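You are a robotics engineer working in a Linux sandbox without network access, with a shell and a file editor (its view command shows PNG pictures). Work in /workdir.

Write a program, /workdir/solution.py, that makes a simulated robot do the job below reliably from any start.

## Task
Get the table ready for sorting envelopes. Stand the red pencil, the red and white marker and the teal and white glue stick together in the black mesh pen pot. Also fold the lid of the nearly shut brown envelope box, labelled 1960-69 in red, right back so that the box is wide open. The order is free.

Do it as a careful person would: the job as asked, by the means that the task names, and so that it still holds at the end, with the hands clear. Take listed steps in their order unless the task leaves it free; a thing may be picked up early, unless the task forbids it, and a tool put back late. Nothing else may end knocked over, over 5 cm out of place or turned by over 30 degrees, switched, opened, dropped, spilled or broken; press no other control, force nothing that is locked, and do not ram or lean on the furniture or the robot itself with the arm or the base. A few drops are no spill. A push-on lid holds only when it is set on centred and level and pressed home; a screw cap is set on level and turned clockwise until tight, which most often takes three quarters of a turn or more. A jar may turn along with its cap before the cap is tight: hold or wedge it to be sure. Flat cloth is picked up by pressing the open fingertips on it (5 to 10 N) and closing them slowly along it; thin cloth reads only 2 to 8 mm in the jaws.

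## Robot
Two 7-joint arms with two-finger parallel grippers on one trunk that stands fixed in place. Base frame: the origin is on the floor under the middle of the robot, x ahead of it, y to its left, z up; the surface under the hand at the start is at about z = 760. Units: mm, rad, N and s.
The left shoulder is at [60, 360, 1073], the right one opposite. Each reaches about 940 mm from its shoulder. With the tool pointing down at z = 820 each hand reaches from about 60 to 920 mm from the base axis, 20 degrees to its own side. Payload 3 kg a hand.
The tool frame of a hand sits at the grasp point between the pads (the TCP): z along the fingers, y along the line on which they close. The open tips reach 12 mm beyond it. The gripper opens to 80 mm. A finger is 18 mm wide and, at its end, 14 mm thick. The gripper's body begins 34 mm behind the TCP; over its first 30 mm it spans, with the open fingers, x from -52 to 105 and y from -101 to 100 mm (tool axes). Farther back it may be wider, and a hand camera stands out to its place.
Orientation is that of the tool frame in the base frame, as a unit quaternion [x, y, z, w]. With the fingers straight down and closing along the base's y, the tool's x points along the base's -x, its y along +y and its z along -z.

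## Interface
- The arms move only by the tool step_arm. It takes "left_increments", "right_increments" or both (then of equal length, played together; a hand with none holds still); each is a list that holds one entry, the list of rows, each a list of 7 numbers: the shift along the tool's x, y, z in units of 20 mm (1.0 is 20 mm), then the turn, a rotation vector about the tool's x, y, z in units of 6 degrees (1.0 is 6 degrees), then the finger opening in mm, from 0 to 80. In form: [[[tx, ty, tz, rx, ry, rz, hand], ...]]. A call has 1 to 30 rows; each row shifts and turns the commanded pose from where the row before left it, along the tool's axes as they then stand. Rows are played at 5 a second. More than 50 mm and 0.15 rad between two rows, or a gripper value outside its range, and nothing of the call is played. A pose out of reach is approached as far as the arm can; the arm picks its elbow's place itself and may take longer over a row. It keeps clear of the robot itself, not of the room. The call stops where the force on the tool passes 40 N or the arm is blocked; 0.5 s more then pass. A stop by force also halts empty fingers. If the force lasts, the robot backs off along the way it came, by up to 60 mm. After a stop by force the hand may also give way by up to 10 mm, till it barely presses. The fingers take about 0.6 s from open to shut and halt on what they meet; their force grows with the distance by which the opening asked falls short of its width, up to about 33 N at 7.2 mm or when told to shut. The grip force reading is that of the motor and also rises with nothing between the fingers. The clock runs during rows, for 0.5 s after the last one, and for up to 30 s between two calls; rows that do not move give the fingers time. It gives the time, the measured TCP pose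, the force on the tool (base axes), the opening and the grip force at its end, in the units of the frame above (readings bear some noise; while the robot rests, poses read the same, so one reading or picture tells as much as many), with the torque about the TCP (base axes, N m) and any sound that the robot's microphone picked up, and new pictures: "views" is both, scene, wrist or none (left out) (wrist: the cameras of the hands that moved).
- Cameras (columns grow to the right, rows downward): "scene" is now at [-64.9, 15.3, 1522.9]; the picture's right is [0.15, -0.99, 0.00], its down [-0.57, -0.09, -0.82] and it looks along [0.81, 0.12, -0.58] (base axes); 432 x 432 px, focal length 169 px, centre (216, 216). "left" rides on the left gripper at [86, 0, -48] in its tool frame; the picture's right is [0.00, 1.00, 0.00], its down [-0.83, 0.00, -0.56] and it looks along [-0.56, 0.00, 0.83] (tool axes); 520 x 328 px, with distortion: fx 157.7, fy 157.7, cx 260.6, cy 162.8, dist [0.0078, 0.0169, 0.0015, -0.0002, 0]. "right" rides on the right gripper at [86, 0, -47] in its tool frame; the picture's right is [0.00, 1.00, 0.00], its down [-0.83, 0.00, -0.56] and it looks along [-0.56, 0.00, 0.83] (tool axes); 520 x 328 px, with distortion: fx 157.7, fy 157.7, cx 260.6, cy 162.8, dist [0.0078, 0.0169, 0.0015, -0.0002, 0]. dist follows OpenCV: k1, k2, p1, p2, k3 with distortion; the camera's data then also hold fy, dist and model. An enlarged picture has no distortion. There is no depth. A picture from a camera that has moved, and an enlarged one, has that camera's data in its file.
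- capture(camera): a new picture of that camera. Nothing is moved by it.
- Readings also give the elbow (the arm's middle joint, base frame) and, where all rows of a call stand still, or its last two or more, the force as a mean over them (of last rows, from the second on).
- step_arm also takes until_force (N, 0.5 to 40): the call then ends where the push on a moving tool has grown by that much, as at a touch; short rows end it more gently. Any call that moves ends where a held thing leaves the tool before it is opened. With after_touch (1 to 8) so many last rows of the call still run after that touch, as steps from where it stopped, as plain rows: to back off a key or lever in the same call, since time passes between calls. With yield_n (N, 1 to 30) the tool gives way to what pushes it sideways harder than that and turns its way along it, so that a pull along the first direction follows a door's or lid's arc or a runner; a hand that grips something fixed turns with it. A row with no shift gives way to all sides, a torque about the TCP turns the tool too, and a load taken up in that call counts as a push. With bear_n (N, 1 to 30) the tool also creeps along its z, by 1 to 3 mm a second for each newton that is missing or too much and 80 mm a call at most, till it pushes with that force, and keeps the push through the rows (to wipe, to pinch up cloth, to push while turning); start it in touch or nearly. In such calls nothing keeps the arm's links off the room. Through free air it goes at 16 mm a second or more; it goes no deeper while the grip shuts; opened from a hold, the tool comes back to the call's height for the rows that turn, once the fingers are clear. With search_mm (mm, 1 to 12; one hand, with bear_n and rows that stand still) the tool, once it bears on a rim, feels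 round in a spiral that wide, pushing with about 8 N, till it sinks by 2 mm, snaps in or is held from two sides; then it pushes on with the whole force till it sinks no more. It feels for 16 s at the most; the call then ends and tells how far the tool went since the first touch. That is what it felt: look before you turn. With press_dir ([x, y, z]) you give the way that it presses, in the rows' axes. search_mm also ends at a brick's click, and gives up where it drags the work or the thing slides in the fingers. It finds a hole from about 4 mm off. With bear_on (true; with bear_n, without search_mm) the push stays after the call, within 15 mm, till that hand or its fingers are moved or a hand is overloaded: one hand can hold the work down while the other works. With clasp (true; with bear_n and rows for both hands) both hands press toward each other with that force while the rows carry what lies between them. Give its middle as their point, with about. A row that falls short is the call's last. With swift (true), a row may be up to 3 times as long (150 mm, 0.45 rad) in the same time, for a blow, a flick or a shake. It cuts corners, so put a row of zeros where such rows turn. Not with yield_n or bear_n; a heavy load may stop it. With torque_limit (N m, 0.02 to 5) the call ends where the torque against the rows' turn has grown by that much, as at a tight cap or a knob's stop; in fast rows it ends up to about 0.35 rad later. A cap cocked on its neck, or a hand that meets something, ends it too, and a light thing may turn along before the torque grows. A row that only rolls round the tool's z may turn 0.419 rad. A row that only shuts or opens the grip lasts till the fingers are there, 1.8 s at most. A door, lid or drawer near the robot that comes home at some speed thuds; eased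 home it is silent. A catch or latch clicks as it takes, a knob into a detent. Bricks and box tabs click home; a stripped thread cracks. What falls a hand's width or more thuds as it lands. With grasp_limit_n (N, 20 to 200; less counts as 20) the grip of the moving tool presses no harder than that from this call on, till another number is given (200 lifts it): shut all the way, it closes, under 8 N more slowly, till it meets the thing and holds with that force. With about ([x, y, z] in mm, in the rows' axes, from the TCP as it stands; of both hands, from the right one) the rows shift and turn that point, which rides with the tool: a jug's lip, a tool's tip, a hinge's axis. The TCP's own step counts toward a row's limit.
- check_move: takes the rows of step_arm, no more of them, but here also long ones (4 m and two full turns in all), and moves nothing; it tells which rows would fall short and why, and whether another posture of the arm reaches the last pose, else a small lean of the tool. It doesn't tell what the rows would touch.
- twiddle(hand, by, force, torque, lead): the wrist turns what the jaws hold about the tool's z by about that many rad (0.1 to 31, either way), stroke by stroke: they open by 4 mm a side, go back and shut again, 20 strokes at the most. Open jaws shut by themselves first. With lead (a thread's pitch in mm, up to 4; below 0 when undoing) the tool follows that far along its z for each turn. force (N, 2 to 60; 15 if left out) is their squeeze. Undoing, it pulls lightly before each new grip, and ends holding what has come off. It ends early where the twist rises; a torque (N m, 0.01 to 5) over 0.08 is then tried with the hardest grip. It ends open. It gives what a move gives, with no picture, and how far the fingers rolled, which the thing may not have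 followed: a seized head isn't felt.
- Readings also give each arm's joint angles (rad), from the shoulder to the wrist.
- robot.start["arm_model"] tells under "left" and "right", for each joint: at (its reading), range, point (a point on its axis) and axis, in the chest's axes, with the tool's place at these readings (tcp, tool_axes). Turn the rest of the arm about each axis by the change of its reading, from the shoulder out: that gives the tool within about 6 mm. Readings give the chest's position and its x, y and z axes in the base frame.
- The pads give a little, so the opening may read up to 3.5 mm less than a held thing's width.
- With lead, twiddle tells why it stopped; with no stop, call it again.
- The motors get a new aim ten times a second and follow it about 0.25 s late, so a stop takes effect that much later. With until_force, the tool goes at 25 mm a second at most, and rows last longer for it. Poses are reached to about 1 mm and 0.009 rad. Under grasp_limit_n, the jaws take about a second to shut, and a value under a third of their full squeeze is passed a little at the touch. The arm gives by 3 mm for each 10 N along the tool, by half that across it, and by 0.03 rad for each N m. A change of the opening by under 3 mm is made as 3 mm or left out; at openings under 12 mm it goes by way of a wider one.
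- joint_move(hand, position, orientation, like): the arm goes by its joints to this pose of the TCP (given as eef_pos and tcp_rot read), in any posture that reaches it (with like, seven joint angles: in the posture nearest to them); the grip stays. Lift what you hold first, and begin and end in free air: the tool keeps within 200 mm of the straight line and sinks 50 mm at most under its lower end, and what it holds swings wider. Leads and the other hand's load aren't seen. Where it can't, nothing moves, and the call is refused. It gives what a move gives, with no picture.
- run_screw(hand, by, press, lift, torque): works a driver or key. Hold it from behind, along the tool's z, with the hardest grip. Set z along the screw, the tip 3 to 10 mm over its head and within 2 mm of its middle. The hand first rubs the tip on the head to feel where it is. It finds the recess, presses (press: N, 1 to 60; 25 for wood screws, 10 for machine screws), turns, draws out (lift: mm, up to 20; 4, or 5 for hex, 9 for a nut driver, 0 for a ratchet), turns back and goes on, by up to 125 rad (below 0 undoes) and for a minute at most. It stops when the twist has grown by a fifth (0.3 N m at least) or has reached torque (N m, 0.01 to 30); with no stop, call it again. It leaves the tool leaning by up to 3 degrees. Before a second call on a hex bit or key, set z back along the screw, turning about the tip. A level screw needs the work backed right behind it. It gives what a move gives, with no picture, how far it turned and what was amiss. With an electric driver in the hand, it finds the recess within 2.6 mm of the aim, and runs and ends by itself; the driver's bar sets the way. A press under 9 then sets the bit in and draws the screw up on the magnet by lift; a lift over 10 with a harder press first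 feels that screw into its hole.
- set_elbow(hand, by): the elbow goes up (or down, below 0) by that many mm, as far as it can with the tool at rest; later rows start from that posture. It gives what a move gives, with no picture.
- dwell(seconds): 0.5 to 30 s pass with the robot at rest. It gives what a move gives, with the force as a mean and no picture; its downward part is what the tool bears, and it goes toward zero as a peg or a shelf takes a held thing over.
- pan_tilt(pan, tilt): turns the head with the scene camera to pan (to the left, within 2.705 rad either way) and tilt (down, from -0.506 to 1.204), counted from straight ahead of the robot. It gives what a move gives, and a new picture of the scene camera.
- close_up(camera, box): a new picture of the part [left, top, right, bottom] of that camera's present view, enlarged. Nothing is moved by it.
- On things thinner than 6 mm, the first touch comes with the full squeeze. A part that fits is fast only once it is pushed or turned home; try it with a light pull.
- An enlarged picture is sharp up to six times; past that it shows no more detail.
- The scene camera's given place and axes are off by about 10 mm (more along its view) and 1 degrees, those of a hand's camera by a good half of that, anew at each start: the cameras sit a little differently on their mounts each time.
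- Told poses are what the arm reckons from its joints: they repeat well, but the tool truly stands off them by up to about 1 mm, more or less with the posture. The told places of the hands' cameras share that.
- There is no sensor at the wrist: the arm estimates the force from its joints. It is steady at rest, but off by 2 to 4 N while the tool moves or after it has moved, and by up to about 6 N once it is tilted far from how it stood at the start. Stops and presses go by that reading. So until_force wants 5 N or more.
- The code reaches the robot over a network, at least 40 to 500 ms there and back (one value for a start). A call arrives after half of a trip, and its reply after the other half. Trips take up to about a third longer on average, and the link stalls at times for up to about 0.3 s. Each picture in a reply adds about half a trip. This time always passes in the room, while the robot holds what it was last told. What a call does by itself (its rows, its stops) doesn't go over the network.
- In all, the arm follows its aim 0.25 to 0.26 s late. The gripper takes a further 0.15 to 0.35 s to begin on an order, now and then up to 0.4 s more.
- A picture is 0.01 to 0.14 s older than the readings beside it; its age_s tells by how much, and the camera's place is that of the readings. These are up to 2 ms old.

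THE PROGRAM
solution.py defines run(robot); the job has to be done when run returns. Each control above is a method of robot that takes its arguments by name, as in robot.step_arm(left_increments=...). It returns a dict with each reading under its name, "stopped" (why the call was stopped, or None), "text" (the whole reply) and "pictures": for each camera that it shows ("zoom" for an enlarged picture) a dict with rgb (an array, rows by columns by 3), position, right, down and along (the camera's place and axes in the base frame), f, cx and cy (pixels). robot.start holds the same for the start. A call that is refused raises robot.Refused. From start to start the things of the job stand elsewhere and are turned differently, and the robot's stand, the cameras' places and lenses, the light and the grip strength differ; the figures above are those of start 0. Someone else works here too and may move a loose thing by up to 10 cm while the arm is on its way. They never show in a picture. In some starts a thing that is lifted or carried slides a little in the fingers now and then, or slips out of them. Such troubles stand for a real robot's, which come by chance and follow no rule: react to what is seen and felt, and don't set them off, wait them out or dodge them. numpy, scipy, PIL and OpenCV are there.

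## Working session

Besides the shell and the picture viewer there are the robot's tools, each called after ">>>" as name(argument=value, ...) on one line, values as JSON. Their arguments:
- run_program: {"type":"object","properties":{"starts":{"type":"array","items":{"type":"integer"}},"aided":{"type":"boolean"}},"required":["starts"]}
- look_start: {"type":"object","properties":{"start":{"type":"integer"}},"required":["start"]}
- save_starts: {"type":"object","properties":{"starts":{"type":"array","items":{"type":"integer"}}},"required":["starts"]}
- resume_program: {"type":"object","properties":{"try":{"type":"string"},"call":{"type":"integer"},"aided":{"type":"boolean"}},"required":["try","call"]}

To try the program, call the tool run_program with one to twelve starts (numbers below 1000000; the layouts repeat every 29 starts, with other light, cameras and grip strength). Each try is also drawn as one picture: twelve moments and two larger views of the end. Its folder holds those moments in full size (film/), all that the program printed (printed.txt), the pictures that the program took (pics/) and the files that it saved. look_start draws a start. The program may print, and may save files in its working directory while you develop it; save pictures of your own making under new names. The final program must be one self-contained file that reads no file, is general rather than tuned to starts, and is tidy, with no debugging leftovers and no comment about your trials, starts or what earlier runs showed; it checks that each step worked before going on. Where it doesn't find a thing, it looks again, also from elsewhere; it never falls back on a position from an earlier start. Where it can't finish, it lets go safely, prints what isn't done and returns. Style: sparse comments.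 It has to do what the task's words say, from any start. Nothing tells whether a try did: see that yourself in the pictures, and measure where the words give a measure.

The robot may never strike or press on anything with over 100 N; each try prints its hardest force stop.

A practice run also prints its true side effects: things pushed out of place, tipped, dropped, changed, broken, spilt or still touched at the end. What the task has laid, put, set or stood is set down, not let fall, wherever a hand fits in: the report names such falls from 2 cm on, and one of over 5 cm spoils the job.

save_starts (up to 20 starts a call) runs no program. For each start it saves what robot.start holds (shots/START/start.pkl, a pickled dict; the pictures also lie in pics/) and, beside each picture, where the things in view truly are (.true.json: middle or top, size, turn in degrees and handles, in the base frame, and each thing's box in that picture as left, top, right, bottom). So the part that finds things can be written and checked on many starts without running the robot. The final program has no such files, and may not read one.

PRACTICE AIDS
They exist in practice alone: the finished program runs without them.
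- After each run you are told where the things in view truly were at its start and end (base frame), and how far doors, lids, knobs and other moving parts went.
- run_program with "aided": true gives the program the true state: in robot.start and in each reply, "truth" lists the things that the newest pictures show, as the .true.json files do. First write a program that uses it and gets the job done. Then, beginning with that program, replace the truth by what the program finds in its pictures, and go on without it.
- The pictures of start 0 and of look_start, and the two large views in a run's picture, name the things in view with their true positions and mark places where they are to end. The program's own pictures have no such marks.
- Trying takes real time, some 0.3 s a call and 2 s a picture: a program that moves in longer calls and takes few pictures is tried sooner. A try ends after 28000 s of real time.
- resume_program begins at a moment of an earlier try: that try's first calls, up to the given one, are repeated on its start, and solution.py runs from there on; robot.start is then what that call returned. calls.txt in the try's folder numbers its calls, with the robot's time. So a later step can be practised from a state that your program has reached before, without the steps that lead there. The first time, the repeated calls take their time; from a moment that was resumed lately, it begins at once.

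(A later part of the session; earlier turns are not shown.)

```bash
cd /workdir && cat build.sh && cat tools/mk.sh && cat tools/ed.py && wc -l src/* && cat src/a_core.py
```

```text
#!/bin/bash
cd /workdir
case $1 in
 truth) cat src/a_core.py src/b_things.py src/c_view.py src/d_truth.py src/e_job.py src/dev.py src/z_dev.py > solution.py;;
 dev) cat src/a_core.py src/b_things.py src/c_view.py src/d_vision.py src/e_job.py src/dev.py src/z_dev.py > solution.py;;
 final) cat src/a_core.py src/b_things.py src/c_view.py src/d_vision.py src/e_job.py > solution.py;;
esac
python -c "import ast;ast.parse(open('solution.py').read())" && wc -l solution.py
cd /workdir; cat src/v[0-9]_*.py > src/d_vision.py
def sub(p,a,b):
    s=open(p).read(); assert s.count(a)==1,(p,a,s.count(a)); open(p,'w').write(s.replace(a,b))
def between(p,a,b,new):
    s=open(p).read(); assert s.count(a)==1,(p,a,s.count(a)); i=s.index(a); j=s.index(b,i+1) if b else len(s); open(p,'w').write(s[:i]+new+s[j:])
A='src/a_core.py'; B='src/b_things.py'; C='src/c_view.py'; E='src/e_job.py'; V1='src/v1_calib.py'; V2='src/v2_rods.py'; V3='src/v3_pot.py'; V4='src/v4_box.py'
   237 src/a_core.py
   142 src/b_things.py
    60 src/base0.py
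   104 src/c_view.py
    45 src/d_truth.py
   361 src/d_vision.py
    32 src/dev.py
    25 src/e1.py
    40 src/e2.py
    67 src/e3.py
    61 src/e4.py
   560 src/e_job.py
    36 src/kin0.py
    61 src/v1_calib.py
   166 src/v2_rods.py
    77 src/v3_pot.py
    57 src/v4_box.py
    31 src/z_dev.py
  2162 total
"""Stand the glue stick, marker and pencil in the pen pot and fold back the envelope box's lid."""
from dataclasses import dataclass
from functools import cached_property, partial
from itertools import combinations

import cv2
import numpy as np
from scipy import ndimage
from scipy.optimize import least_squares
from scipy.signal import fftconvolve
from scipy.spatial.transform import Rotation

X, Y, Z = np.eye(3)
TABLE = 760.0
SAFE_Z = 1060.0


class Trouble(Exception):
    """A step did not work out."""


class DeadEnd(Trouble):
    """Every way of doing a step was tried or ruled out."""


def unit(v):
    v = np.asarray(v, float)
    return v / np.linalg.norm(v, axis=-1, keepdims=True)


def norm(v):
    return np.linalg.norm(v, axis=-1)


def heading(angle):
    return np.stack([np.cos(angle), np.sin(angle), np.zeros_like(angle)], -1)


def at_height(p, z):
    return np.asarray(p, float) * [1, 1, 0] + np.multiply.outer(z, Z)


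def circle(step):
    """Angles all the way round, so many degrees apart."""
    return np.radians(np.arange(0, 360, step))


def segment_distance(points, start, end):
    span = end - start
    share = np.clip((points - start) @ span / max(span @ span, 1e-6), 0, 1)
    return norm(points - start - share[..., None] * span)


def frame(z, x):
    z = unit(z)
    x = unit(x - np.dot(x, z) * z)
    return np.column_stack([x, np.cross(z, x), z])


def turn(axis, angle):
    return Rotation.from_rotvec(unit(axis) * angle).as_matrix()


def rotvec(matrix):
    return Rotation.from_matrix(matrix).as_rotvec()


def slanted(azimuth, tilt):
    """Tool axes with the camera on the side of the azimuth; the fingers point down and, by the tilt, to that side."""
    angles = np.stack(np.broadcast_arrays(azimuth, -np.asarray(tilt)), -1)
    return Rotation.from_euler("ZY", angles).as_matrix() * [1, -1, -1]


def bearing(rot):
    """The azimuth and the tilt of slanted tool axes."""
    return np.arctan2(rot[..., 0, 1], -rot[..., 1, 1]), np.arctan2(rot[..., 2, 0], -rot[..., 2, 2])


# ---------------------------------------------------------------- arms

class Chain:
    """Kinematics of one arm, for many postures at once."""

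    def __init__(self, model, chest):
        self.zero = np.array(model["at"])
        self.low, self.high = np.array(model["range"]).T
        self.low[2], self.high[2] = -1.1, 1.1  # keeps the upper arm from twisting round
        self.point = np.array(model["point"]) + chest
        self.axis = unit(model["axis"])
        self.tcp = np.array(model["tcp"]) + chest
        self.tool = frame(model["tool_axes"][2], np.array(model["tool_axes"][0]))
        self.skew = np.array([np.cross(np.eye(3), a) for a in self.axis])

    def forward(self, q):
        """Tool places, tool axes, joint places and joint axes."""
        rot, shift = np.tile(np.eye(3), (len(q), 1, 1)), np.zeros((len(q), 3))
        points, axes = np.empty((2, len(q), 7, 3))
        for j, k in enumerate(self.skew):
            points[:, j], axes[:, j] = rot @ self.point[j] + shift, rot @ self.axis[j]
            a = (q[:, j] - self.zero[j])[:, None, None]
            rot = rot @ (np.eye(3) + np.sin(a) * k + (1 - np.cos(a)) * (k @ k))
            shift = points[:, j] - rot @ self.point[j]
        return rot @ self.tcp + shift, rot @ self.tool, points, axes

    def inverse(self, pos, rot, q, steps=45):
        """Postures near q, and their joints' least room: below 0 where they miss or the elbow hangs."""
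        for step in range(steps + 1):
            tcp, tool, points, axes = self.forward(q)
            miss = np.hstack([(pos - tcp) / 300, rotvec(rot @ tool.transpose(0, 2, 1))])
            room = np.minimum(q - self.low, self.high - q)
            if step == steps:
                good = (300 * norm(miss) < 1.5) & (points[:, 3, 2] > self.point[0, 2] + 80)
                return q, np.where(good, np.minimum(room.min(1), 1.5 * (q[:, 3] - 0.55)), -1)
            jac_t = np.concatenate([np.cross(axes, tcp[:, None] - points) / 300, axes], 2)
            jac = jac_t.transpose(0, 2, 1)
            ease = 0.1 * np.sign(self.low + self.high - 2 * q) * np.exp(-room / 0.3) * (step < steps - 5)
            weighted = jac_t * np.clip((room - 0.05) / 0.15, 0.02, 1)[..., None]
            rest = miss[..., None] - jac @ ease[..., None]
            dq = (weighted @ np.linalg.solve(jac @ weighted + 1e-3 * np.eye(6), rest))[..., 0] + ease
            dq *= np.minimum(1, 0.4 / (np.abs(dq).max(1, keepdims=True) + 1e-9))
            q = np.clip(q + dq, self.low + 0.05, self.high - 0.05)


class Arm:
    def __init__(self, robot, state, name):
        self.robot, self.state, self.name = robot, state, name
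        self.side = 1 if name == "left" else -1
        self.chain = Chain(robot.start["arm_model"][name], np.array(state["chest position"]))
        self.opening = 80.0
        self.camera_error = np.zeros(6)
        self.kind = self.held = None

    @property
    def pos(self):
        return np.array(self.state[self.name + "_eef_pos"], float)

    @property
    def rot(self):
        return Rotation.from_quat(self.state[self.name + "_tcp_rot"]).as_matrix()

    @property
    def joints(self):
        return np.array(self.state[self.name + "_joint angles"], float)

    @property
    def gap(self):
        return self.state[self.name + "_finger_gap"]

    def postures(self, pos, rot):
        """For each pose the posture with the most room in its joints, and that room."""
        chain, rolls = self.chain, (-2.8, -0.8, 1.2)
        pos = np.repeat(np.broadcast_to(pos, (len(rot), 3)), len(rolls), 0)
        rot = np.repeat(rot, len(rolls), 0)
        wrist = pos - 207 * rot[:, :, 2] - chain.point[0]
        q = np.tile([0, 0.2, 0, 1.9, 0, 1.2, 0], (len(pos), 1))
        q[:, 0] = np.arctan2(wrist[:, 1], wrist[:, 0]) * chain.axis[0, 2]
        q[:, 6] = np.resize(rolls, len(q))
        q, room = chain.inverse(pos, rot, q)
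        best = room.reshape(-1, len(rolls)).argmax(1) + np.arange(0, len(q), len(rolls))
        return q[best], room[best]

    def rows(self, way, mm, rad):
        pos, rot, rows = self.pos, self.rot, []
        for to_pos, to_rot in way:
            spin = rotvec(rot.T @ to_rot)
            n = int(max(norm(to_pos - pos) / mm, norm(spin) / rad)) + 1
            for _ in range(n):
                shift = rot.T @ (to_pos - pos) / n
                rows.append([*(shift / 20).tolist(), *(np.degrees(spin / n) / 6).tolist(), float(self.opening)])
                rot = rot @ Rotation.from_rotvec(spin / n).as_matrix()
            pos = to_pos
        return rows

    def play(self, rows, **options):
        """Plays rows and tells why they were stopped, if they were."""
        for i in range(0, len(rows), 30):
            reply = self.robot.step_arm(**{self.name + "_increments": [rows[i:i + 30]]}, views="none", **options)
            self.state.update(reply)
            if reply["stopped"]:
                return reply["stopped"]
        return None

    def reaches(self, way):
        rows = self.rows(way, 400, 1.0)
        try:
            reply = self.robot.check_move(**{self.name + "_increments": [rows]})
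        except self.robot.Refused:
            return False
        return "every row is in reach" in reply["text"]

    def move(self, way, mm=40, rad=0.12):
        stopped = self.play(self.rows(way, mm, rad))
        if stopped:
            raise Trouble(f"the {self.name} arm was stopped: {stopped}")
        pos, rot = way[-1]
        if norm(self.pos - pos) > 6 or norm(rotvec(self.rot.T @ rot)) > 0.06:
            raise Trouble(f"the {self.name} arm fell short")

    def feel(self, pos, rot, force=6.0, mm=5.0):
        """Moves slowly and tells whether a touch ended the move."""
        return bool(self.play(self.rows([(pos, rot)], mm, 0.04), until_force=force))

    def settle(self, pos, rot, last):
        """Feels its way down to a pose, the last millimetres at a creep."""
        return self.feel(pos + last * Z, rot) or self.feel(pos, rot, mm=1.2)

    def grip(self, opening):
        self.opening = opening
        self.play([[0.0] * 6 + [float(opening)]] * 2)

    def rise(self, z=SAFE_Z):
        if self.pos[2] < z - 5:
            self.play(self.rows([(at_height(self.pos, z), self.rot)], 40, 0.12))

    def swing(self, pos, rot, q):
        try:
            self.state.update(self.robot.joint_move(
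                hand=self.name, position=pos.tolist(), like=q.tolist(),
                orientation=Rotation.from_matrix(rot).as_quat().tolist()))
        except self.robot.Refused as why:
            raise Trouble(f"the {self.name} arm cannot get there: {why}") from why

    def travel(self, pos, rot, height=SAFE_Z):
        """Up, across in a good posture, and down to the pose."""
        above = at_height(pos, max(pos[2], height))
        q, room = self.postures(pos, rot[None])
        if room[0] < 0:
            raise Trouble(f"out of the {self.name} arm's reach")
        q = self.chain.inverse(above, rot, q, 20)[0][0]
        self.rise(height)
        self.swing(above, rot, q)
        self.move([(pos, rot)])

    def park(self):
        home = np.array([300.0, 680.0 * self.side, 1200.0])
        if norm(self.pos - home) > 20:
            self.travel(home, slanted(np.pi, 0))
```

```bash
cd /workdir && cat src/e_job.py
```

```text
# ---------------------------------------------------------------- the job

WORK_AREA = np.array([[x, y, z] for x in (190, 740) for y in (-640, 600) for z in (TABLE, TABLE + 140)])


@dataclass
class Grasp:
    arm: Arm
    pos: np.ndarray
    rot: np.ndarray
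    direct: bool


def around(points, margin):
    points = np.atleast_2d(points)
    return np.vstack([points + margin * step for step in (X, -X, Y, -Y)])


def hang(held):
    """The held rod's far end in the tool frame, and the tilt of the tool that stands it upright."""
    foot, top = sorted((held.head, held.tail), key=norm, reverse=True)
    return foot, -np.arctan2(foot[0] - top[0], foot[2] - top[2])


def tip_depth(tilt):
    """How far the fingertips reach below the tool's point."""
    return 12 * np.cos(tilt) + 9 * np.abs(np.sin(tilt)) + 1


class Job:
    def __init__(self, robot):
        self.state = dict(robot.start)
        self.left, self.right = self.arms = [Arm(robot, self.state, name) for name in ("left", "right")]
        self.cameras = Cameras(robot, self.state, self.arms)
        self.desk = Desk()
        self.last_seen, self.handled, self.tried = {}, set(), []
        self.lid_open = False

    # -- finding things

    def make_way(self, arm=None):
        for other in self.arms:
            if other is not arm:
                other.park()

    def calibrate(self, arm):
        self.make_way(arm)
        views = []
        for x, y, z, yaw, tilt in ((470, 250, 1070, 180, 0), (500, 380, 1060, 115, 10), (520, 60, 1070, 245, 10),
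                                   (610, 220, 1060, 180, 35), (560, 200, 1090, 90, 35), (470, 200, 1060, 215, -22)):
            pose = np.array([x, y * arm.side, z], float), slanted(np.radians(yaw * arm.side), np.radians(tilt))
            if views:
                arm.move([pose])
            else:
                arm.travel(*pose)
            views.append(self.cameras.wide(arm))
        arm.camera_error = camera_error(views)

    def survey(self):
        """Looks over the table with the head, both arms out of the way."""
        self.make_way()
        view = self.cameras.head(WORK_AREA, 560)
        if self.desk.box is None:
            self.measure_box(find_box(view))
        pot = find_pot(view, np.array([470.0, -20.0, TABLE]), (290, 630))
        if pot is not None:
            self.last_seen[POT] = pot
        for kind in KINDS:
            rod = kind not in self.desk.inside and find_rod(view, kind, lambda p, more: self.desk.holds(p, 40 + more))
            if rod:
                self.last_seen[kind] = rod.middle

    def measure_box(self, box):
        """Looks at the box's front from near by: where it was seen, or else along the back of the table."""
        arm = self.right
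        for y in (100, 0, 200, -100):
            guess = box or Box(650, y, 0, LID_AT_REST)
            rot = slanted(guess.yaw + np.pi, 0)
            self.make_way(arm)
            arm.travel(self.cameras.tool_for(arm, guess.place([-190, -110, TABLE + 340]), rot), rot)
            corners = guess.place([[x, y, z] for x in (-30, 150) for y in (-260, 70) for z in (TABLE, HINGE_Z + 70)])
            box = find_box(self.cameras.close(arm, corners) if box else self.cameras.wide(arm), box)
            if box and np.hypot(box.x - guess.x, box.y - guess.y) < 45:
                self.desk.box = box
                return
        raise Missing("the envelope box was not found")

    def hover(self, spot, height):
        """Brings a hand's camera over the spot, looking straight down."""
        rots, options = slanted(circle(30), np.radians(34)), []
        for arm in self.arms:
            pos = self.cameras.tool_for(arm, at_height(spot, TABLE + height), rots)
            q, room = arm.postures(pos, rots)
            cost = 0.06 * np.abs(q - arm.joints).sum(1) - np.minimum(room, 0.5) + 9 * (room < 0.1)
            options.append((cost.min(), arm, pos[cost.argmin()], rots[cost.argmin()]))
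        _, arm, pos, rot = min(options, key=lambda option: option[0])
        self.make_way(arm)
        arm.travel(pos, rot, height=pos[2])
        return arm

    def places_to_look(self, thing):
        """Where it was last, then where the head sees it, then all along the table."""
        if thing in self.last_seen:
            yield self.last_seen.pop(thing)
        self.survey()
        if thing in self.last_seen:
            yield self.last_seen.pop(thing)
        for x, y in ((-120, -330), (-250, -120), (-120, 30), (-250, 200), (-250, -430), (-180, -650)):
            yield self.desk.box.place([x, y, TABLE])

    def note_rods(self, view, spot, reach):
        """Brings up to date which rods are on the table within reach of the spot."""
        desk = self.desk

        def allowed(points, more):
            return desk.holds(points, more) & (norm((points - spot)[:, :2]) < reach + more)

        for kind in KINDS:
            rod = kind not in desk.inside and find_rod(view, kind, allowed)
            if rod:
                desk.rods[kind], self.last_seen[kind] = rod, rod.middle

    def locate(self, kind):
        self.desk.rods.pop(kind, None)
        for spot in self.places_to_look(kind):
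            arm = self.hover(spot, 390)
            self.note_rods(self.cameras.close(arm, around(at_height(spot, TABLE), 210)), spot, 260)
            if kind in self.desk.rods:
                return
        raise Missing(f"the {kind.name} was not found")

    def inspect_pot(self):
        """Looks into the pot from straight above: its exact place and what stands in it."""
        desk = self.desk
        for spot in self.places_to_look(POT):
            for _ in range(3):
                arm = self.hover(spot, 400)
                view = self.cameras.close(arm, around(at_height(spot, POT_RIM), 85))
                pot = find_pot(view, spot, (45, 45))
                if pot is not None and norm(pot - spot) < 20:
                    desk.pot = self.last_seen[POT] = pot
                    desk.taken = taken_places(view, pot)
                    tops = {kind: find_in_pot(view, kind, pot) for kind in KINDS if kind in self.handled}
                    desk.inside = {kind: top for kind, top in tops.items() if top is not None}
                    return
                spot = pot if pot is not None else find_pot(self.cameras.close(arm, around(spot, 230)), spot, (190, 190))
                if spot is None:
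                    break
        raise Missing("the pen pot was not found")

    # -- grasping

    def rate(self, arm, pos, rot, opening, without=()):
        """How well each pose suits the arm; far below 0 where it does not."""
        clear = self.desk.clearance(pos, rot, opening, without)
        room = np.full(len(pos), -1.0)
        if (clear > 5).any():
            room[clear > 5] = arm.postures(pos[clear > 5], rot[clear > 5])[1]
        return np.where(room > 0.15, np.minimum(room, 0.6) + np.minimum(clear, 25) / 20, -99)

    def grasp_options(self, kind):
        """Places, azimuths and tilts for the tool, the tilt that stands the rod up if it is held by an end, and merits."""
        rod, options = self.desk.rods[kind], []
        if rod.standing:
            top = at_height(rod.middle, TABLE + kind.length - 17)
            return [(top, a, tilt, tilt, -2 * abs(tilt)) for a in circle(15) for tilt in np.radians([0, -25, 25])]
        for top, down, merit in ((rod.tail, -rod.axis, 0), (rod.head, rod.axis, 1.0 * (kind is GLUE))):
            azimuth = np.arctan2(down[1], down[0])
            for tilt in np.radians([44, 35, 26]):
                pos = at_height(top + kind.inset * down, TABLE + tip_depth(tilt))
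                options.append((pos, azimuth, tilt, tilt - np.pi / 2, merit + 1.5 * tilt))
            for tilt in np.radians([26, 0, -15]):
                for share in (0.12, 0.3, 0.5, 0.7, 0.88):
                    pos = at_height(top + share * kind.length * down, TABLE + tip_depth(tilt))
                    options.append((pos, azimuth, tilt, None, -abs(share - 0.5) - abs(tilt)))
        return options

    def plan_grasp(self, kind, before=None):
        """A grasp from which the rod can go into the pot, or else one to bring it to a better place, or None."""
        pos, azimuth, tilt, upright, merit = zip(*self.grasp_options(kind))
        pos, rot, merit = np.array(pos), slanted(azimuth, tilt), np.array(merit)
        for tried in self.tried:
            merit -= 8 * ((norm(pos - tried.pos) < 8) & (norm(rotvec(tried.rot.T @ rot)) < 0.3))
        over_pot = at_height(self.desk.pot, POT_FLOOR + kind.length - kind.inset)
        best = (-10, None)
        for arm in self.arms:
            at_pot = {t: arm.postures(over_pot, slanted(circle(30), t))[1].max() for t in set(upright) - {None}}
            at_pot = np.array([at_pot.get(t, -1) for t in upright])
            scores = merit + self.rate(arm, pos, rot, self.opening_for(kind), [kind])
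            scores += (at_pot > 0.3) * (10 + np.minimum(at_pot, 0.6))
            if before and before.arm is arm:
                scores += 0.5 - 0.3 * norm(rotvec(before.rot.T @ rot))
            i = scores.argmax()
            if scores[i] > best[0]:
                best = (scores[i], Grasp(arm, pos[i], rot[i], at_pot[i] > 0.3))
        return best[1]

    def opening_for(self, kind):
        return 2 * kind.radius + (40 if self.desk.rods[kind].standing else 22)

    def look_again(self, arm, kind):
        """Looks for the rod near its place and tells by how much that has changed."""
        before = self.desk.rods.pop(kind)
        for reach in (30, 140):
            view = self.cameras.close(arm, around([before.head, before.tail], reach + 12))
            rod = find_rod(view, kind, lambda points, more: norm((points - before.middle)[:, :2]) < reach + more)
            if rod:
                self.desk.rods[kind], self.last_seen[kind] = rod, rod.middle
                return rod.apart(before)
        raise Trouble(f"the {kind.name} is not where it was")

    def pick(self, kind):
        """Grasps the rod, planning anew whenever it turns out to lie elsewhere; None if the hand has no room."""
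        grasp = None
        for _ in range(5):
            grasp = self.plan_grasp(kind, grasp)
            if grasp is None:
                return None
            self.tried.append(grasp)
            arm = grasp.arm
            self.make_way(arm)
            arm.grip(self.opening_for(kind))
            above = grasp.pos + 90 * Z
            if norm(arm.pos - above) < 12 and norm(rotvec(arm.rot.T @ grasp.rot)) < 0.1:
                arm.move([(above, grasp.rot)])
            else:
                arm.travel(above, grasp.rot)
            if self.look_again(arm, kind) > 3:
                self.tried.pop()
            elif self.close_on(kind, grasp):
                return grasp
            else:
                arm.rise(above[2])
        raise Trouble(f"the {kind.name} could not be grasped")

    def close_on(self, kind, grasp):
        """Lowers the open fingers round the rod, looking on the way, and shuts them if it is still there."""
        arm, opening = grasp.arm, grasp.arm.opening
        for height in (38, 3):
            if arm.feel(grasp.pos + height * Z, grasp.rot, 7) or self.look_again(arm, kind) > 6:
                return False
        if kind is PENCIL:
            arm.feel(grasp.pos, grasp.rot, mm=1.2)
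        elif not self.desk.rods[kind].standing:
            arm.feel(grasp.pos + 1.5 * Z, grasp.rot, mm=1.2)
        arm.grip(0)
        self.handled.add(kind)
        if not 2 * kind.radius - 4.5 < arm.gap < 2 * kind.radius + 4:
            arm.grip(opening)
            return False
        arm.kind, arm.held = kind, self.desk.rods.pop(kind).seen_from(arm.pos, arm.rot)
        arm.held.head[1] = arm.held.tail[1] = 0
        return True

    def push_clear(self, kind):
        """Pushes a rod that the hand has no room to grasp towards the open table, with the shut fingers."""
        desk, rod, pushes = self.desk, self.desk.rods[kind], []
        line = np.linspace(rod.head, rod.tail, 9)
        for way in heading(circle(30)):
            room = desk.room(line + np.multiply.outer([25, 50, 75], way)[:, None], [kind]).min(1)
            for spot in line[1::2]:
                behind = spot - np.multiply.outer(np.arange(0, 120, 2), way)
                merit = np.minimum(room, 110).mean() - 25 * abs(way @ rod.axis) - 0.2 * norm(spot - rod.middle)
                pushes.append((merit, behind[(rod.distance(behind) > kind.radius + 22).argmax()], spot + 65 * way))
        azimuth, tilt = np.array([(a, t) for a in circle(20) for t in np.radians([0, -20, 25, 42])]).T
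        rot = slanted(azimuth, tilt)
        for _, start, end in sorted(pushes, key=lambda push: -push[0]):
            start, end = (at_height(p - 12 * rot[:, :, 2], TABLE + tip_depth(tilt) + 2) for p in (start, end))
            scores = np.array([np.minimum(self.rate(arm, start, rot, 0), self.rate(arm, end, rot, 0, [kind]))
                               for arm in self.arms])
            if scores.max() > 0:
                which, i = np.unravel_index(scores.argmax(), scores.shape)
                arm = self.arms[which]
                self.make_way(arm)
                arm.grip(0)
                arm.travel(start[i] + 45 * Z, rot[i])
                if not arm.settle(start[i], rot[i], 3):
                    arm.feel(end[i], rot[i], 8)
                    arm.move([(arm.pos + 6 * unit(start[i] - end[i]), rot[i])])
                arm.rise()
                return
        raise Trouble(f"the hand has no room at the {kind.name}")

    # -- carrying

    def check_grip(self, arm):
        kind = arm.kind
        if arm.gap < 0.7 * kind.radius:
            arm.kind = arm.held = None
            self.last_seen[kind] = arm.pos
            raise Trouble(f"the {kind.name} slipped out of the fingers")

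    def has_slid(self, arm):
        """Looks how the rod sits in the fingers, and tells whether that has changed."""
        self.check_grip(arm)
        before, rod = arm.held, arm.held.moved(arm.pos, arm.rot)
        view = self.cameras.close(arm, np.vstack([around([rod.head, rod.tail], 35), arm.pos]))
        arm.held = find_held(view, arm.kind, before, arm.pos, arm.rot)
        return arm.held is not before

    def open_place(self, centre, radii, start, goal):
        """A place round the centre with much room, and not far off the way from the start to the goal."""
        places = centre + np.multiply.outer(radii, heading(circle(20))).reshape(-1, 3)
        detour = norm((places - start)[:, :2]) + norm((places - goal)[:, :2])
        return places[np.argmax(np.minimum(self.desk.room(places), 140) - 0.3 * detour)]

    def low_way(self, arm, stops):
        """A way through stops of (x, y, azimuth, tilt) for the rod's middle, as low as the things under it allow."""
        held, radius = arm.held, arm.kind.radius
        stops = np.array([[*(arm.pos + arm.rot @ held.middle)[:2], *bearing(arm.rot)], *stops])
        effort = np.cumsum(np.append(0, norm(np.diff(stops, axis=0) / [32, 32, 0.12, 0.12])))
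        done = np.linspace(0, effort[-1], 3 * int(effort[-1] + 1) + 1)
        x, y, azimuth, tilt = (np.interp(done, effort, column) for column in stops.T)
        rot = slanted(azimuth, tilt)
        pos = at_height(np.column_stack([x, y, x]) - rot @ held.middle, 0)
        aside = radius * np.cross(Y, held.axis)
        rod = placed(np.vstack([np.linspace(held.head, held.tail, 15) + s * aside for s in (-1, 1)]), pos, rot)
        hand = placed(hand_outline(arm.gap), pos, rot)
        margin = np.minimum(done / 2, 1)[:, None]
        z = np.maximum((self.desk.ground(rod, 22 * margin) + 20 - rod[..., 2]).max(1),
                       (self.desk.ground(hand, 10 * margin) + 12 - hand[..., 2]).max(1))
        return list(zip(at_height(pos, ndimage.maximum_filter1d(z, 5)), rot))[::3]

    def carry(self, arm, pos, rot, merit):
        """Takes the held rod to an open place near the best of the poses, and tells which that is."""
        (azimuth, tilt), (to_azimuth, to_tilt) = bearing(arm.rot), np.tile(bearing(rot), 2)
        turns = (to_azimuth - azimuth) % (2 * np.pi) - np.repeat([0, 2 * np.pi], len(pos))
        pos, rot = np.tile(pos, (2, 1)), np.tile(rot, (2, 1, 1))
        q, least = np.tile(arm.joints, (len(pos), 1)), 0.5
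        for share in np.linspace(0, 1, 7):
            q, room = arm.chain.inverse(at_height(arm.pos + share * (pos - arm.pos), TABLE + 130),
                                        slanted(azimuth + share * turns, 0), q, 12)
            least = np.minimum(least, room + 0.2)
        least = np.minimum(least, arm.chain.inverse(pos, rot, q, 25)[1])
        scores = np.tile(merit, 2) + least - 0.06 * np.abs(turns) - 9 * (least < 0.15)
        start = arm.pos + arm.rot @ arm.held.middle
        for i in np.argsort(-scores)[:8]:
            goal = pos[i] + rot[i] @ arm.held.middle
            near = self.open_place(goal, [0, 120], start, goal)
            away = self.open_place(start, [0, 50, 100], start, near)
            way = self.low_way(arm, [(*away[:2], azimuth, 0), (*near[:2], azimuth + turns[i], 0)])
            if arm.reaches(way[::len(way) // 20 + 1] + [way[-1], (pos[i] + 120 * Z, rot[i]), (pos[i], rot[i])]):
                arm.move(way, mm=48, rad=0.14)
                self.check_grip(arm)
                return i % len(merit)
        raise Trouble(f"the {arm.name} arm cannot carry the {arm.kind.name} there")

    def come_over(self, arm, pos, rot):
        """Goes on to a pose from near by, over whatever stands in between."""
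        azimuth, tilt = bearing(rot)
        now = bearing(arm.rot)[0]
        azimuth = now + (azimuth - now + np.pi) % (2 * np.pi) - np.pi
        way = self.low_way(arm, [(*(pos + rot @ arm.held.middle)[:2], azimuth, tilt)])
        arm.move(way + [(pos, rot)], mm=40, rad=0.14)
        self.check_grip(arm)

    def let_go(self, arm, by):
        arm.grip(arm.gap + by)
        arm.kind = arm.held = None
        arm.move([(arm.pos - 32 * arm.rot[:, 2] + 8 * Z, arm.rot)], mm=10)
        arm.rise(TABLE + 240)

    def rest_poses(self, arm, spot):
        """Poses all round in which the held rod stands or lies on the spot, as suits the grip."""
        upright = hang(arm.held)[1]
        standing = arm.kind is GLUE and abs(upright) < 0.6
        tilt = upright if standing else np.clip(upright - np.copysign(np.pi / 2, upright), -0.26, 0.77)
        rot = slanted(circle(30), tilt)
        rod = arm.held.moved(0, rot[0])
        depth = max(tip_depth(tilt), arm.kind.radius * (not standing) - min(rod.head[2], rod.tail[2]))
        return at_height(spot - rot @ arm.held.middle, TABLE + depth), rot

    def set_down(self, arm):
        """Puts the held rod on an open part of the table that both arms reach."""
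        self.has_slid(arm)
        spots = at_height(level_grid(self.desk.box.place([-190, 0, 0]) * X, (70, 200), 20, 0).reshape(-1, 3), TABLE)
        spot = spots[np.argmax(np.minimum(self.desk.room(spots), 150) - 0.15 * np.abs(spots[:, 1]))]
        pos, rot = self.rest_poses(arm, spot)
        i = self.carry(arm, pos, rot, self.rate(arm, pos, rot, arm.gap + 20))
        self.has_slid(arm)
        pos, rot = self.rest_poses(arm, spot)
        self.come_over(arm, pos[i] + 15 * Z, rot[i])
        arm.settle(pos[i] - 4 * Z, rot[i], 9)
        self.check_grip(arm)
        self.last_seen[arm.kind] = spot
        self.let_go(arm, 20)

    # -- into the pot

    def free_spot(self, kind, blocked):
        """A place in the pot with room all round; a thick rod goes near the wall, to leave room for the next."""
        spots = np.multiply.outer([0, 8, 14, 18, 22, 25], heading(circle(10))).reshape(-1, 3)
        taken = np.vstack([self.desk.taken, *blocked, self.desk.pot + 99 * X]) - self.desk.pot
        room = np.minimum(norm((spots[:, None] - taken)[..., :2]).min(1), POT_INSIDE + 1 - norm(spots)) - kind.radius
        return spots[np.argmax(room if kind is PENCIL else np.minimum(room, 6.5) + 0.2 * room + 0.15 * norm(spots))]

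    def entries(self, arm, spot):
        """Poses all round that bring the rod as near to the pot's floor as the hand can go, and their merits."""
        desk, (foot, upright), azimuth = self.desk, hang(arm.held), circle(15)
        if arm.kind is GLUE and not desk.inside:
            # It is no longer than the pot is deep, so it goes in aslant, with the fingers in the middle of the mouth.
            spot, upright = -16 * heading(azimuth), upright - np.radians(7)
        rot = slanted(azimuth, upright)
        pos = at_height(desk.pot + spot, POT_FLOOR - 6) - rot @ foot
        hand = placed(hand_outline(arm.gap + 6), pos, rot)
        over_rim = np.abs(norm((hand - desk.pot)[..., :2]) - POT_INSIDE - 6) < 7
        short = np.maximum((POT_RIM + 2 - hand[..., 2]) * over_rim, 0).max(1)
        pos = pos + short[:, None] * Z
        clear = desk.clearance(pos + 6 * Z, rot, arm.gap + 12, [POT])
        return pos, rot, np.minimum(clear, 10) / 8 - np.maximum(short - 6, 0) / 20 - 5 * (short > 24)

    def insert(self, arm):
        """Stands the held rod on the floor of the pot and lets go."""
        kind, blocked, i = arm.kind, [], None
        for _ in range(4):
            spot = self.free_spot(kind, blocked)
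            if i is None:
                i = self.carry(arm, *self.entries(arm, spot))
                self.has_slid(arm)
            pos, rot = (part[i] for part in self.entries(arm, spot)[:2])
            foot = hang(arm.held)[0]
            above = at_height(pos, POT_RIM + 18 - (rot @ foot)[2])
            self.come_over(arm, above, rot)
            if not pot_in_place(self.cameras.close(arm, around(at_height(self.desk.pot, POT_RIM), 62)), self.desk.pot):
                raise Trouble("the pen pot is not where it was")
            arm.settle(pos, rot, 12)
            self.check_grip(arm)
            foot = arm.pos + arm.rot @ foot
            if foot[2] < POT_FLOOR + 20:
                break
            blocked.append(foot)
            arm.move([(above, rot)], mm=20)
        else:
            raise Trouble(f"the {kind.name} would not go into the pot")
        if kind is not GLUE and norm(spot) > 5:
            lean = turn(np.cross(Z, spot), np.arctan2(max(POT_INSIDE - 3 - kind.radius - norm(spot), 0), 94))
            arm.move([(foot + 1.5 * Z + lean @ (arm.pos - foot), lean @ arm.rot)], mm=4, rad=0.03)
        self.last_seen[kind] = foot
        self.let_go(arm, 6 if kind is GLUE else 12)

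    def stand(self, kind):
        for _ in range(6):
            if self.desk.taken is None:
                self.inspect_pot()
            if kind in self.desk.inside:
                return
            self.locate(kind)
            grasp = self.pick(kind)
            if grasp is None:
                self.push_clear(kind)
            elif grasp.direct:
                self.insert(grasp.arm)
                self.desk.taken = None
            else:
                self.set_down(grasp.arm)
        raise Trouble(f"the {kind.name} is not in the pot")

    # -- the lid

    def lifter(self, angle, camera_up):
        """The pose in which the slanted fingers of the right hand bear the near corner of the lid's skirt."""
        box, side = self.desk.box, 1 if camera_up else -1
        rot = slanted(box.yaw + side * np.pi / 2, side * np.radians(np.interp(angle, [18, 110], [40, 60])))
        return box.on_lid(-3, SKIRT_OUT, -SKIRT_DEPTH, angle) + rot @ [-9 * side, 0, 7], rot

    def catcher(self, angle):
        """The pose in which the slanted fingers of the left hand bear the outer edge of the lid's top."""
        box = self.desk.box
        rot = slanted(box.yaw - np.pi / 2, np.pi / 4)
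        if angle < 135:
            return box.on_lid(50, LID_WIDTH - 18, 2, angle) - rot @ [9, 0, 12], rot
        return box.on_lid(50, LID_WIDTH, 2, angle) + rot @ [-9, 0, 6], rot

    def fold_lid(self):
        """The right hand lifts the lid over its balance; the left one catches it and eases it down."""
        self.measure_box(self.desk.box)
        box, left, right = self.desk.box, self.left, self.right
        if box.angle < 165:
            start = min(box.angle, 95) - 1.5
            pos, rot = self.lifter(start, False)
            camera_up = self.desk.clearance(np.array([pos, pos - 30 * rot[:, 2]]), rot[None], 0, [box]).min() < 8
            pos, rot = self.lifter(start, camera_up)
            right.grip(0)
            right.travel(pos - 32 * rot[:, 2] + 25 * Z, rot, SAFE_Z + 70 * (start > 40))
            if right.feel(pos - 28 * rot[:, 2], rot, 8) or right.feel(pos, rot, 8):
                raise Trouble("the fingers did not get under the lid")
            right.move([self.lifter(a, camera_up) for a in np.linspace(start, 88, 24)], mm=12)

            pos, rot = self.catcher(113)
            aside = turn(Z, box.yaw) @ Y
            left.grip(0)
            left.travel(pos + 90 * aside + 30 * Z, rot)
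            left.move([(pos, rot)], mm=20)
            right.move([self.lifter(a, camera_up) for a in np.linspace(88, 106, 10)], mm=6)
            right.move([(right.pos - 90 * aside + 50 * Z, right.rot)], mm=25)
            left.move([self.catcher(a) for a in np.linspace(113, 170.5, 20)], mm=12)
            left.move([(left.pos + 32 * aside, rot)], mm=3)
            left.move([(left.pos + 20 * aside + 100 * Z, rot)], mm=25)
        self.check_lid()
        if not self.lid_open:
            raise Trouble("the lid is not wide open")

    def check_lid(self):
        self.make_way()
        box = self.desk.box
        corners = box.place([[x, y, z] for x in (-60, 400) for y in (-250, 250) for z in (TABLE, HINGE_Z + 100)])
        seen = find_box(self.cameras.head(corners, 560), box)
        self.lid_open = bool(seen and seen.angle > 165)

    # -- all of it

    def recover(self):
        """Puts down what is held, takes the hands up, and has the pot looked at again."""
        for arm in self.arms:
            for step in (self.set_down, self.set_down, self.lower_and_release):
                try:
                    if arm.held:
                        step(arm)
                except Trouble as why:
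                    print(why)
            if arm.pos[2] < SAFE_Z - 5:
                arm.play(arm.rows([(arm.pos - 25 * arm.rot[:, 2], arm.rot)], 15, 0.1))
                arm.rise()
        self.desk.taken = None

    def lower_and_release(self, arm):
        self.last_seen[arm.kind] = arm.pos
        arm.feel(at_height(arm.pos, TABLE), arm.rot, mm=3)
        self.let_go(arm, 20)

    def attempt(self, step, *args, tries=3):
        """Tells whether the step worked within so many tries; a search in vain counts for many."""
        while tries > 0:
            try:
                step(*args)
                return True
            except Trouble as why:
                print(why)
                tries -= 7 if isinstance(why, Missing) else 1
                self.recover()
        return False

    def run(self):
        for arm in self.arms:
            self.attempt(self.calibrate, arm)
        if self.attempt(self.survey, tries=8):
            self.attempt(self.stand, GLUE, tries=14)
            self.attempt(self.fold_lid)
            self.attempt(self.stand, MARKER, tries=14)
            self.attempt(self.stand, PENCIL, tries=14)
        self.attempt(self.make_way)
        missing = [f"the {kind.name} is not in the pen pot" for kind in KINDS if kind not in self.desk.inside]
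        missing += [] if self.lid_open else ["the lid is not folded back"]
        print("Not done: " + "; ".join(missing) if missing else "Done.")


def run(robot):
    Job(robot).run()
```

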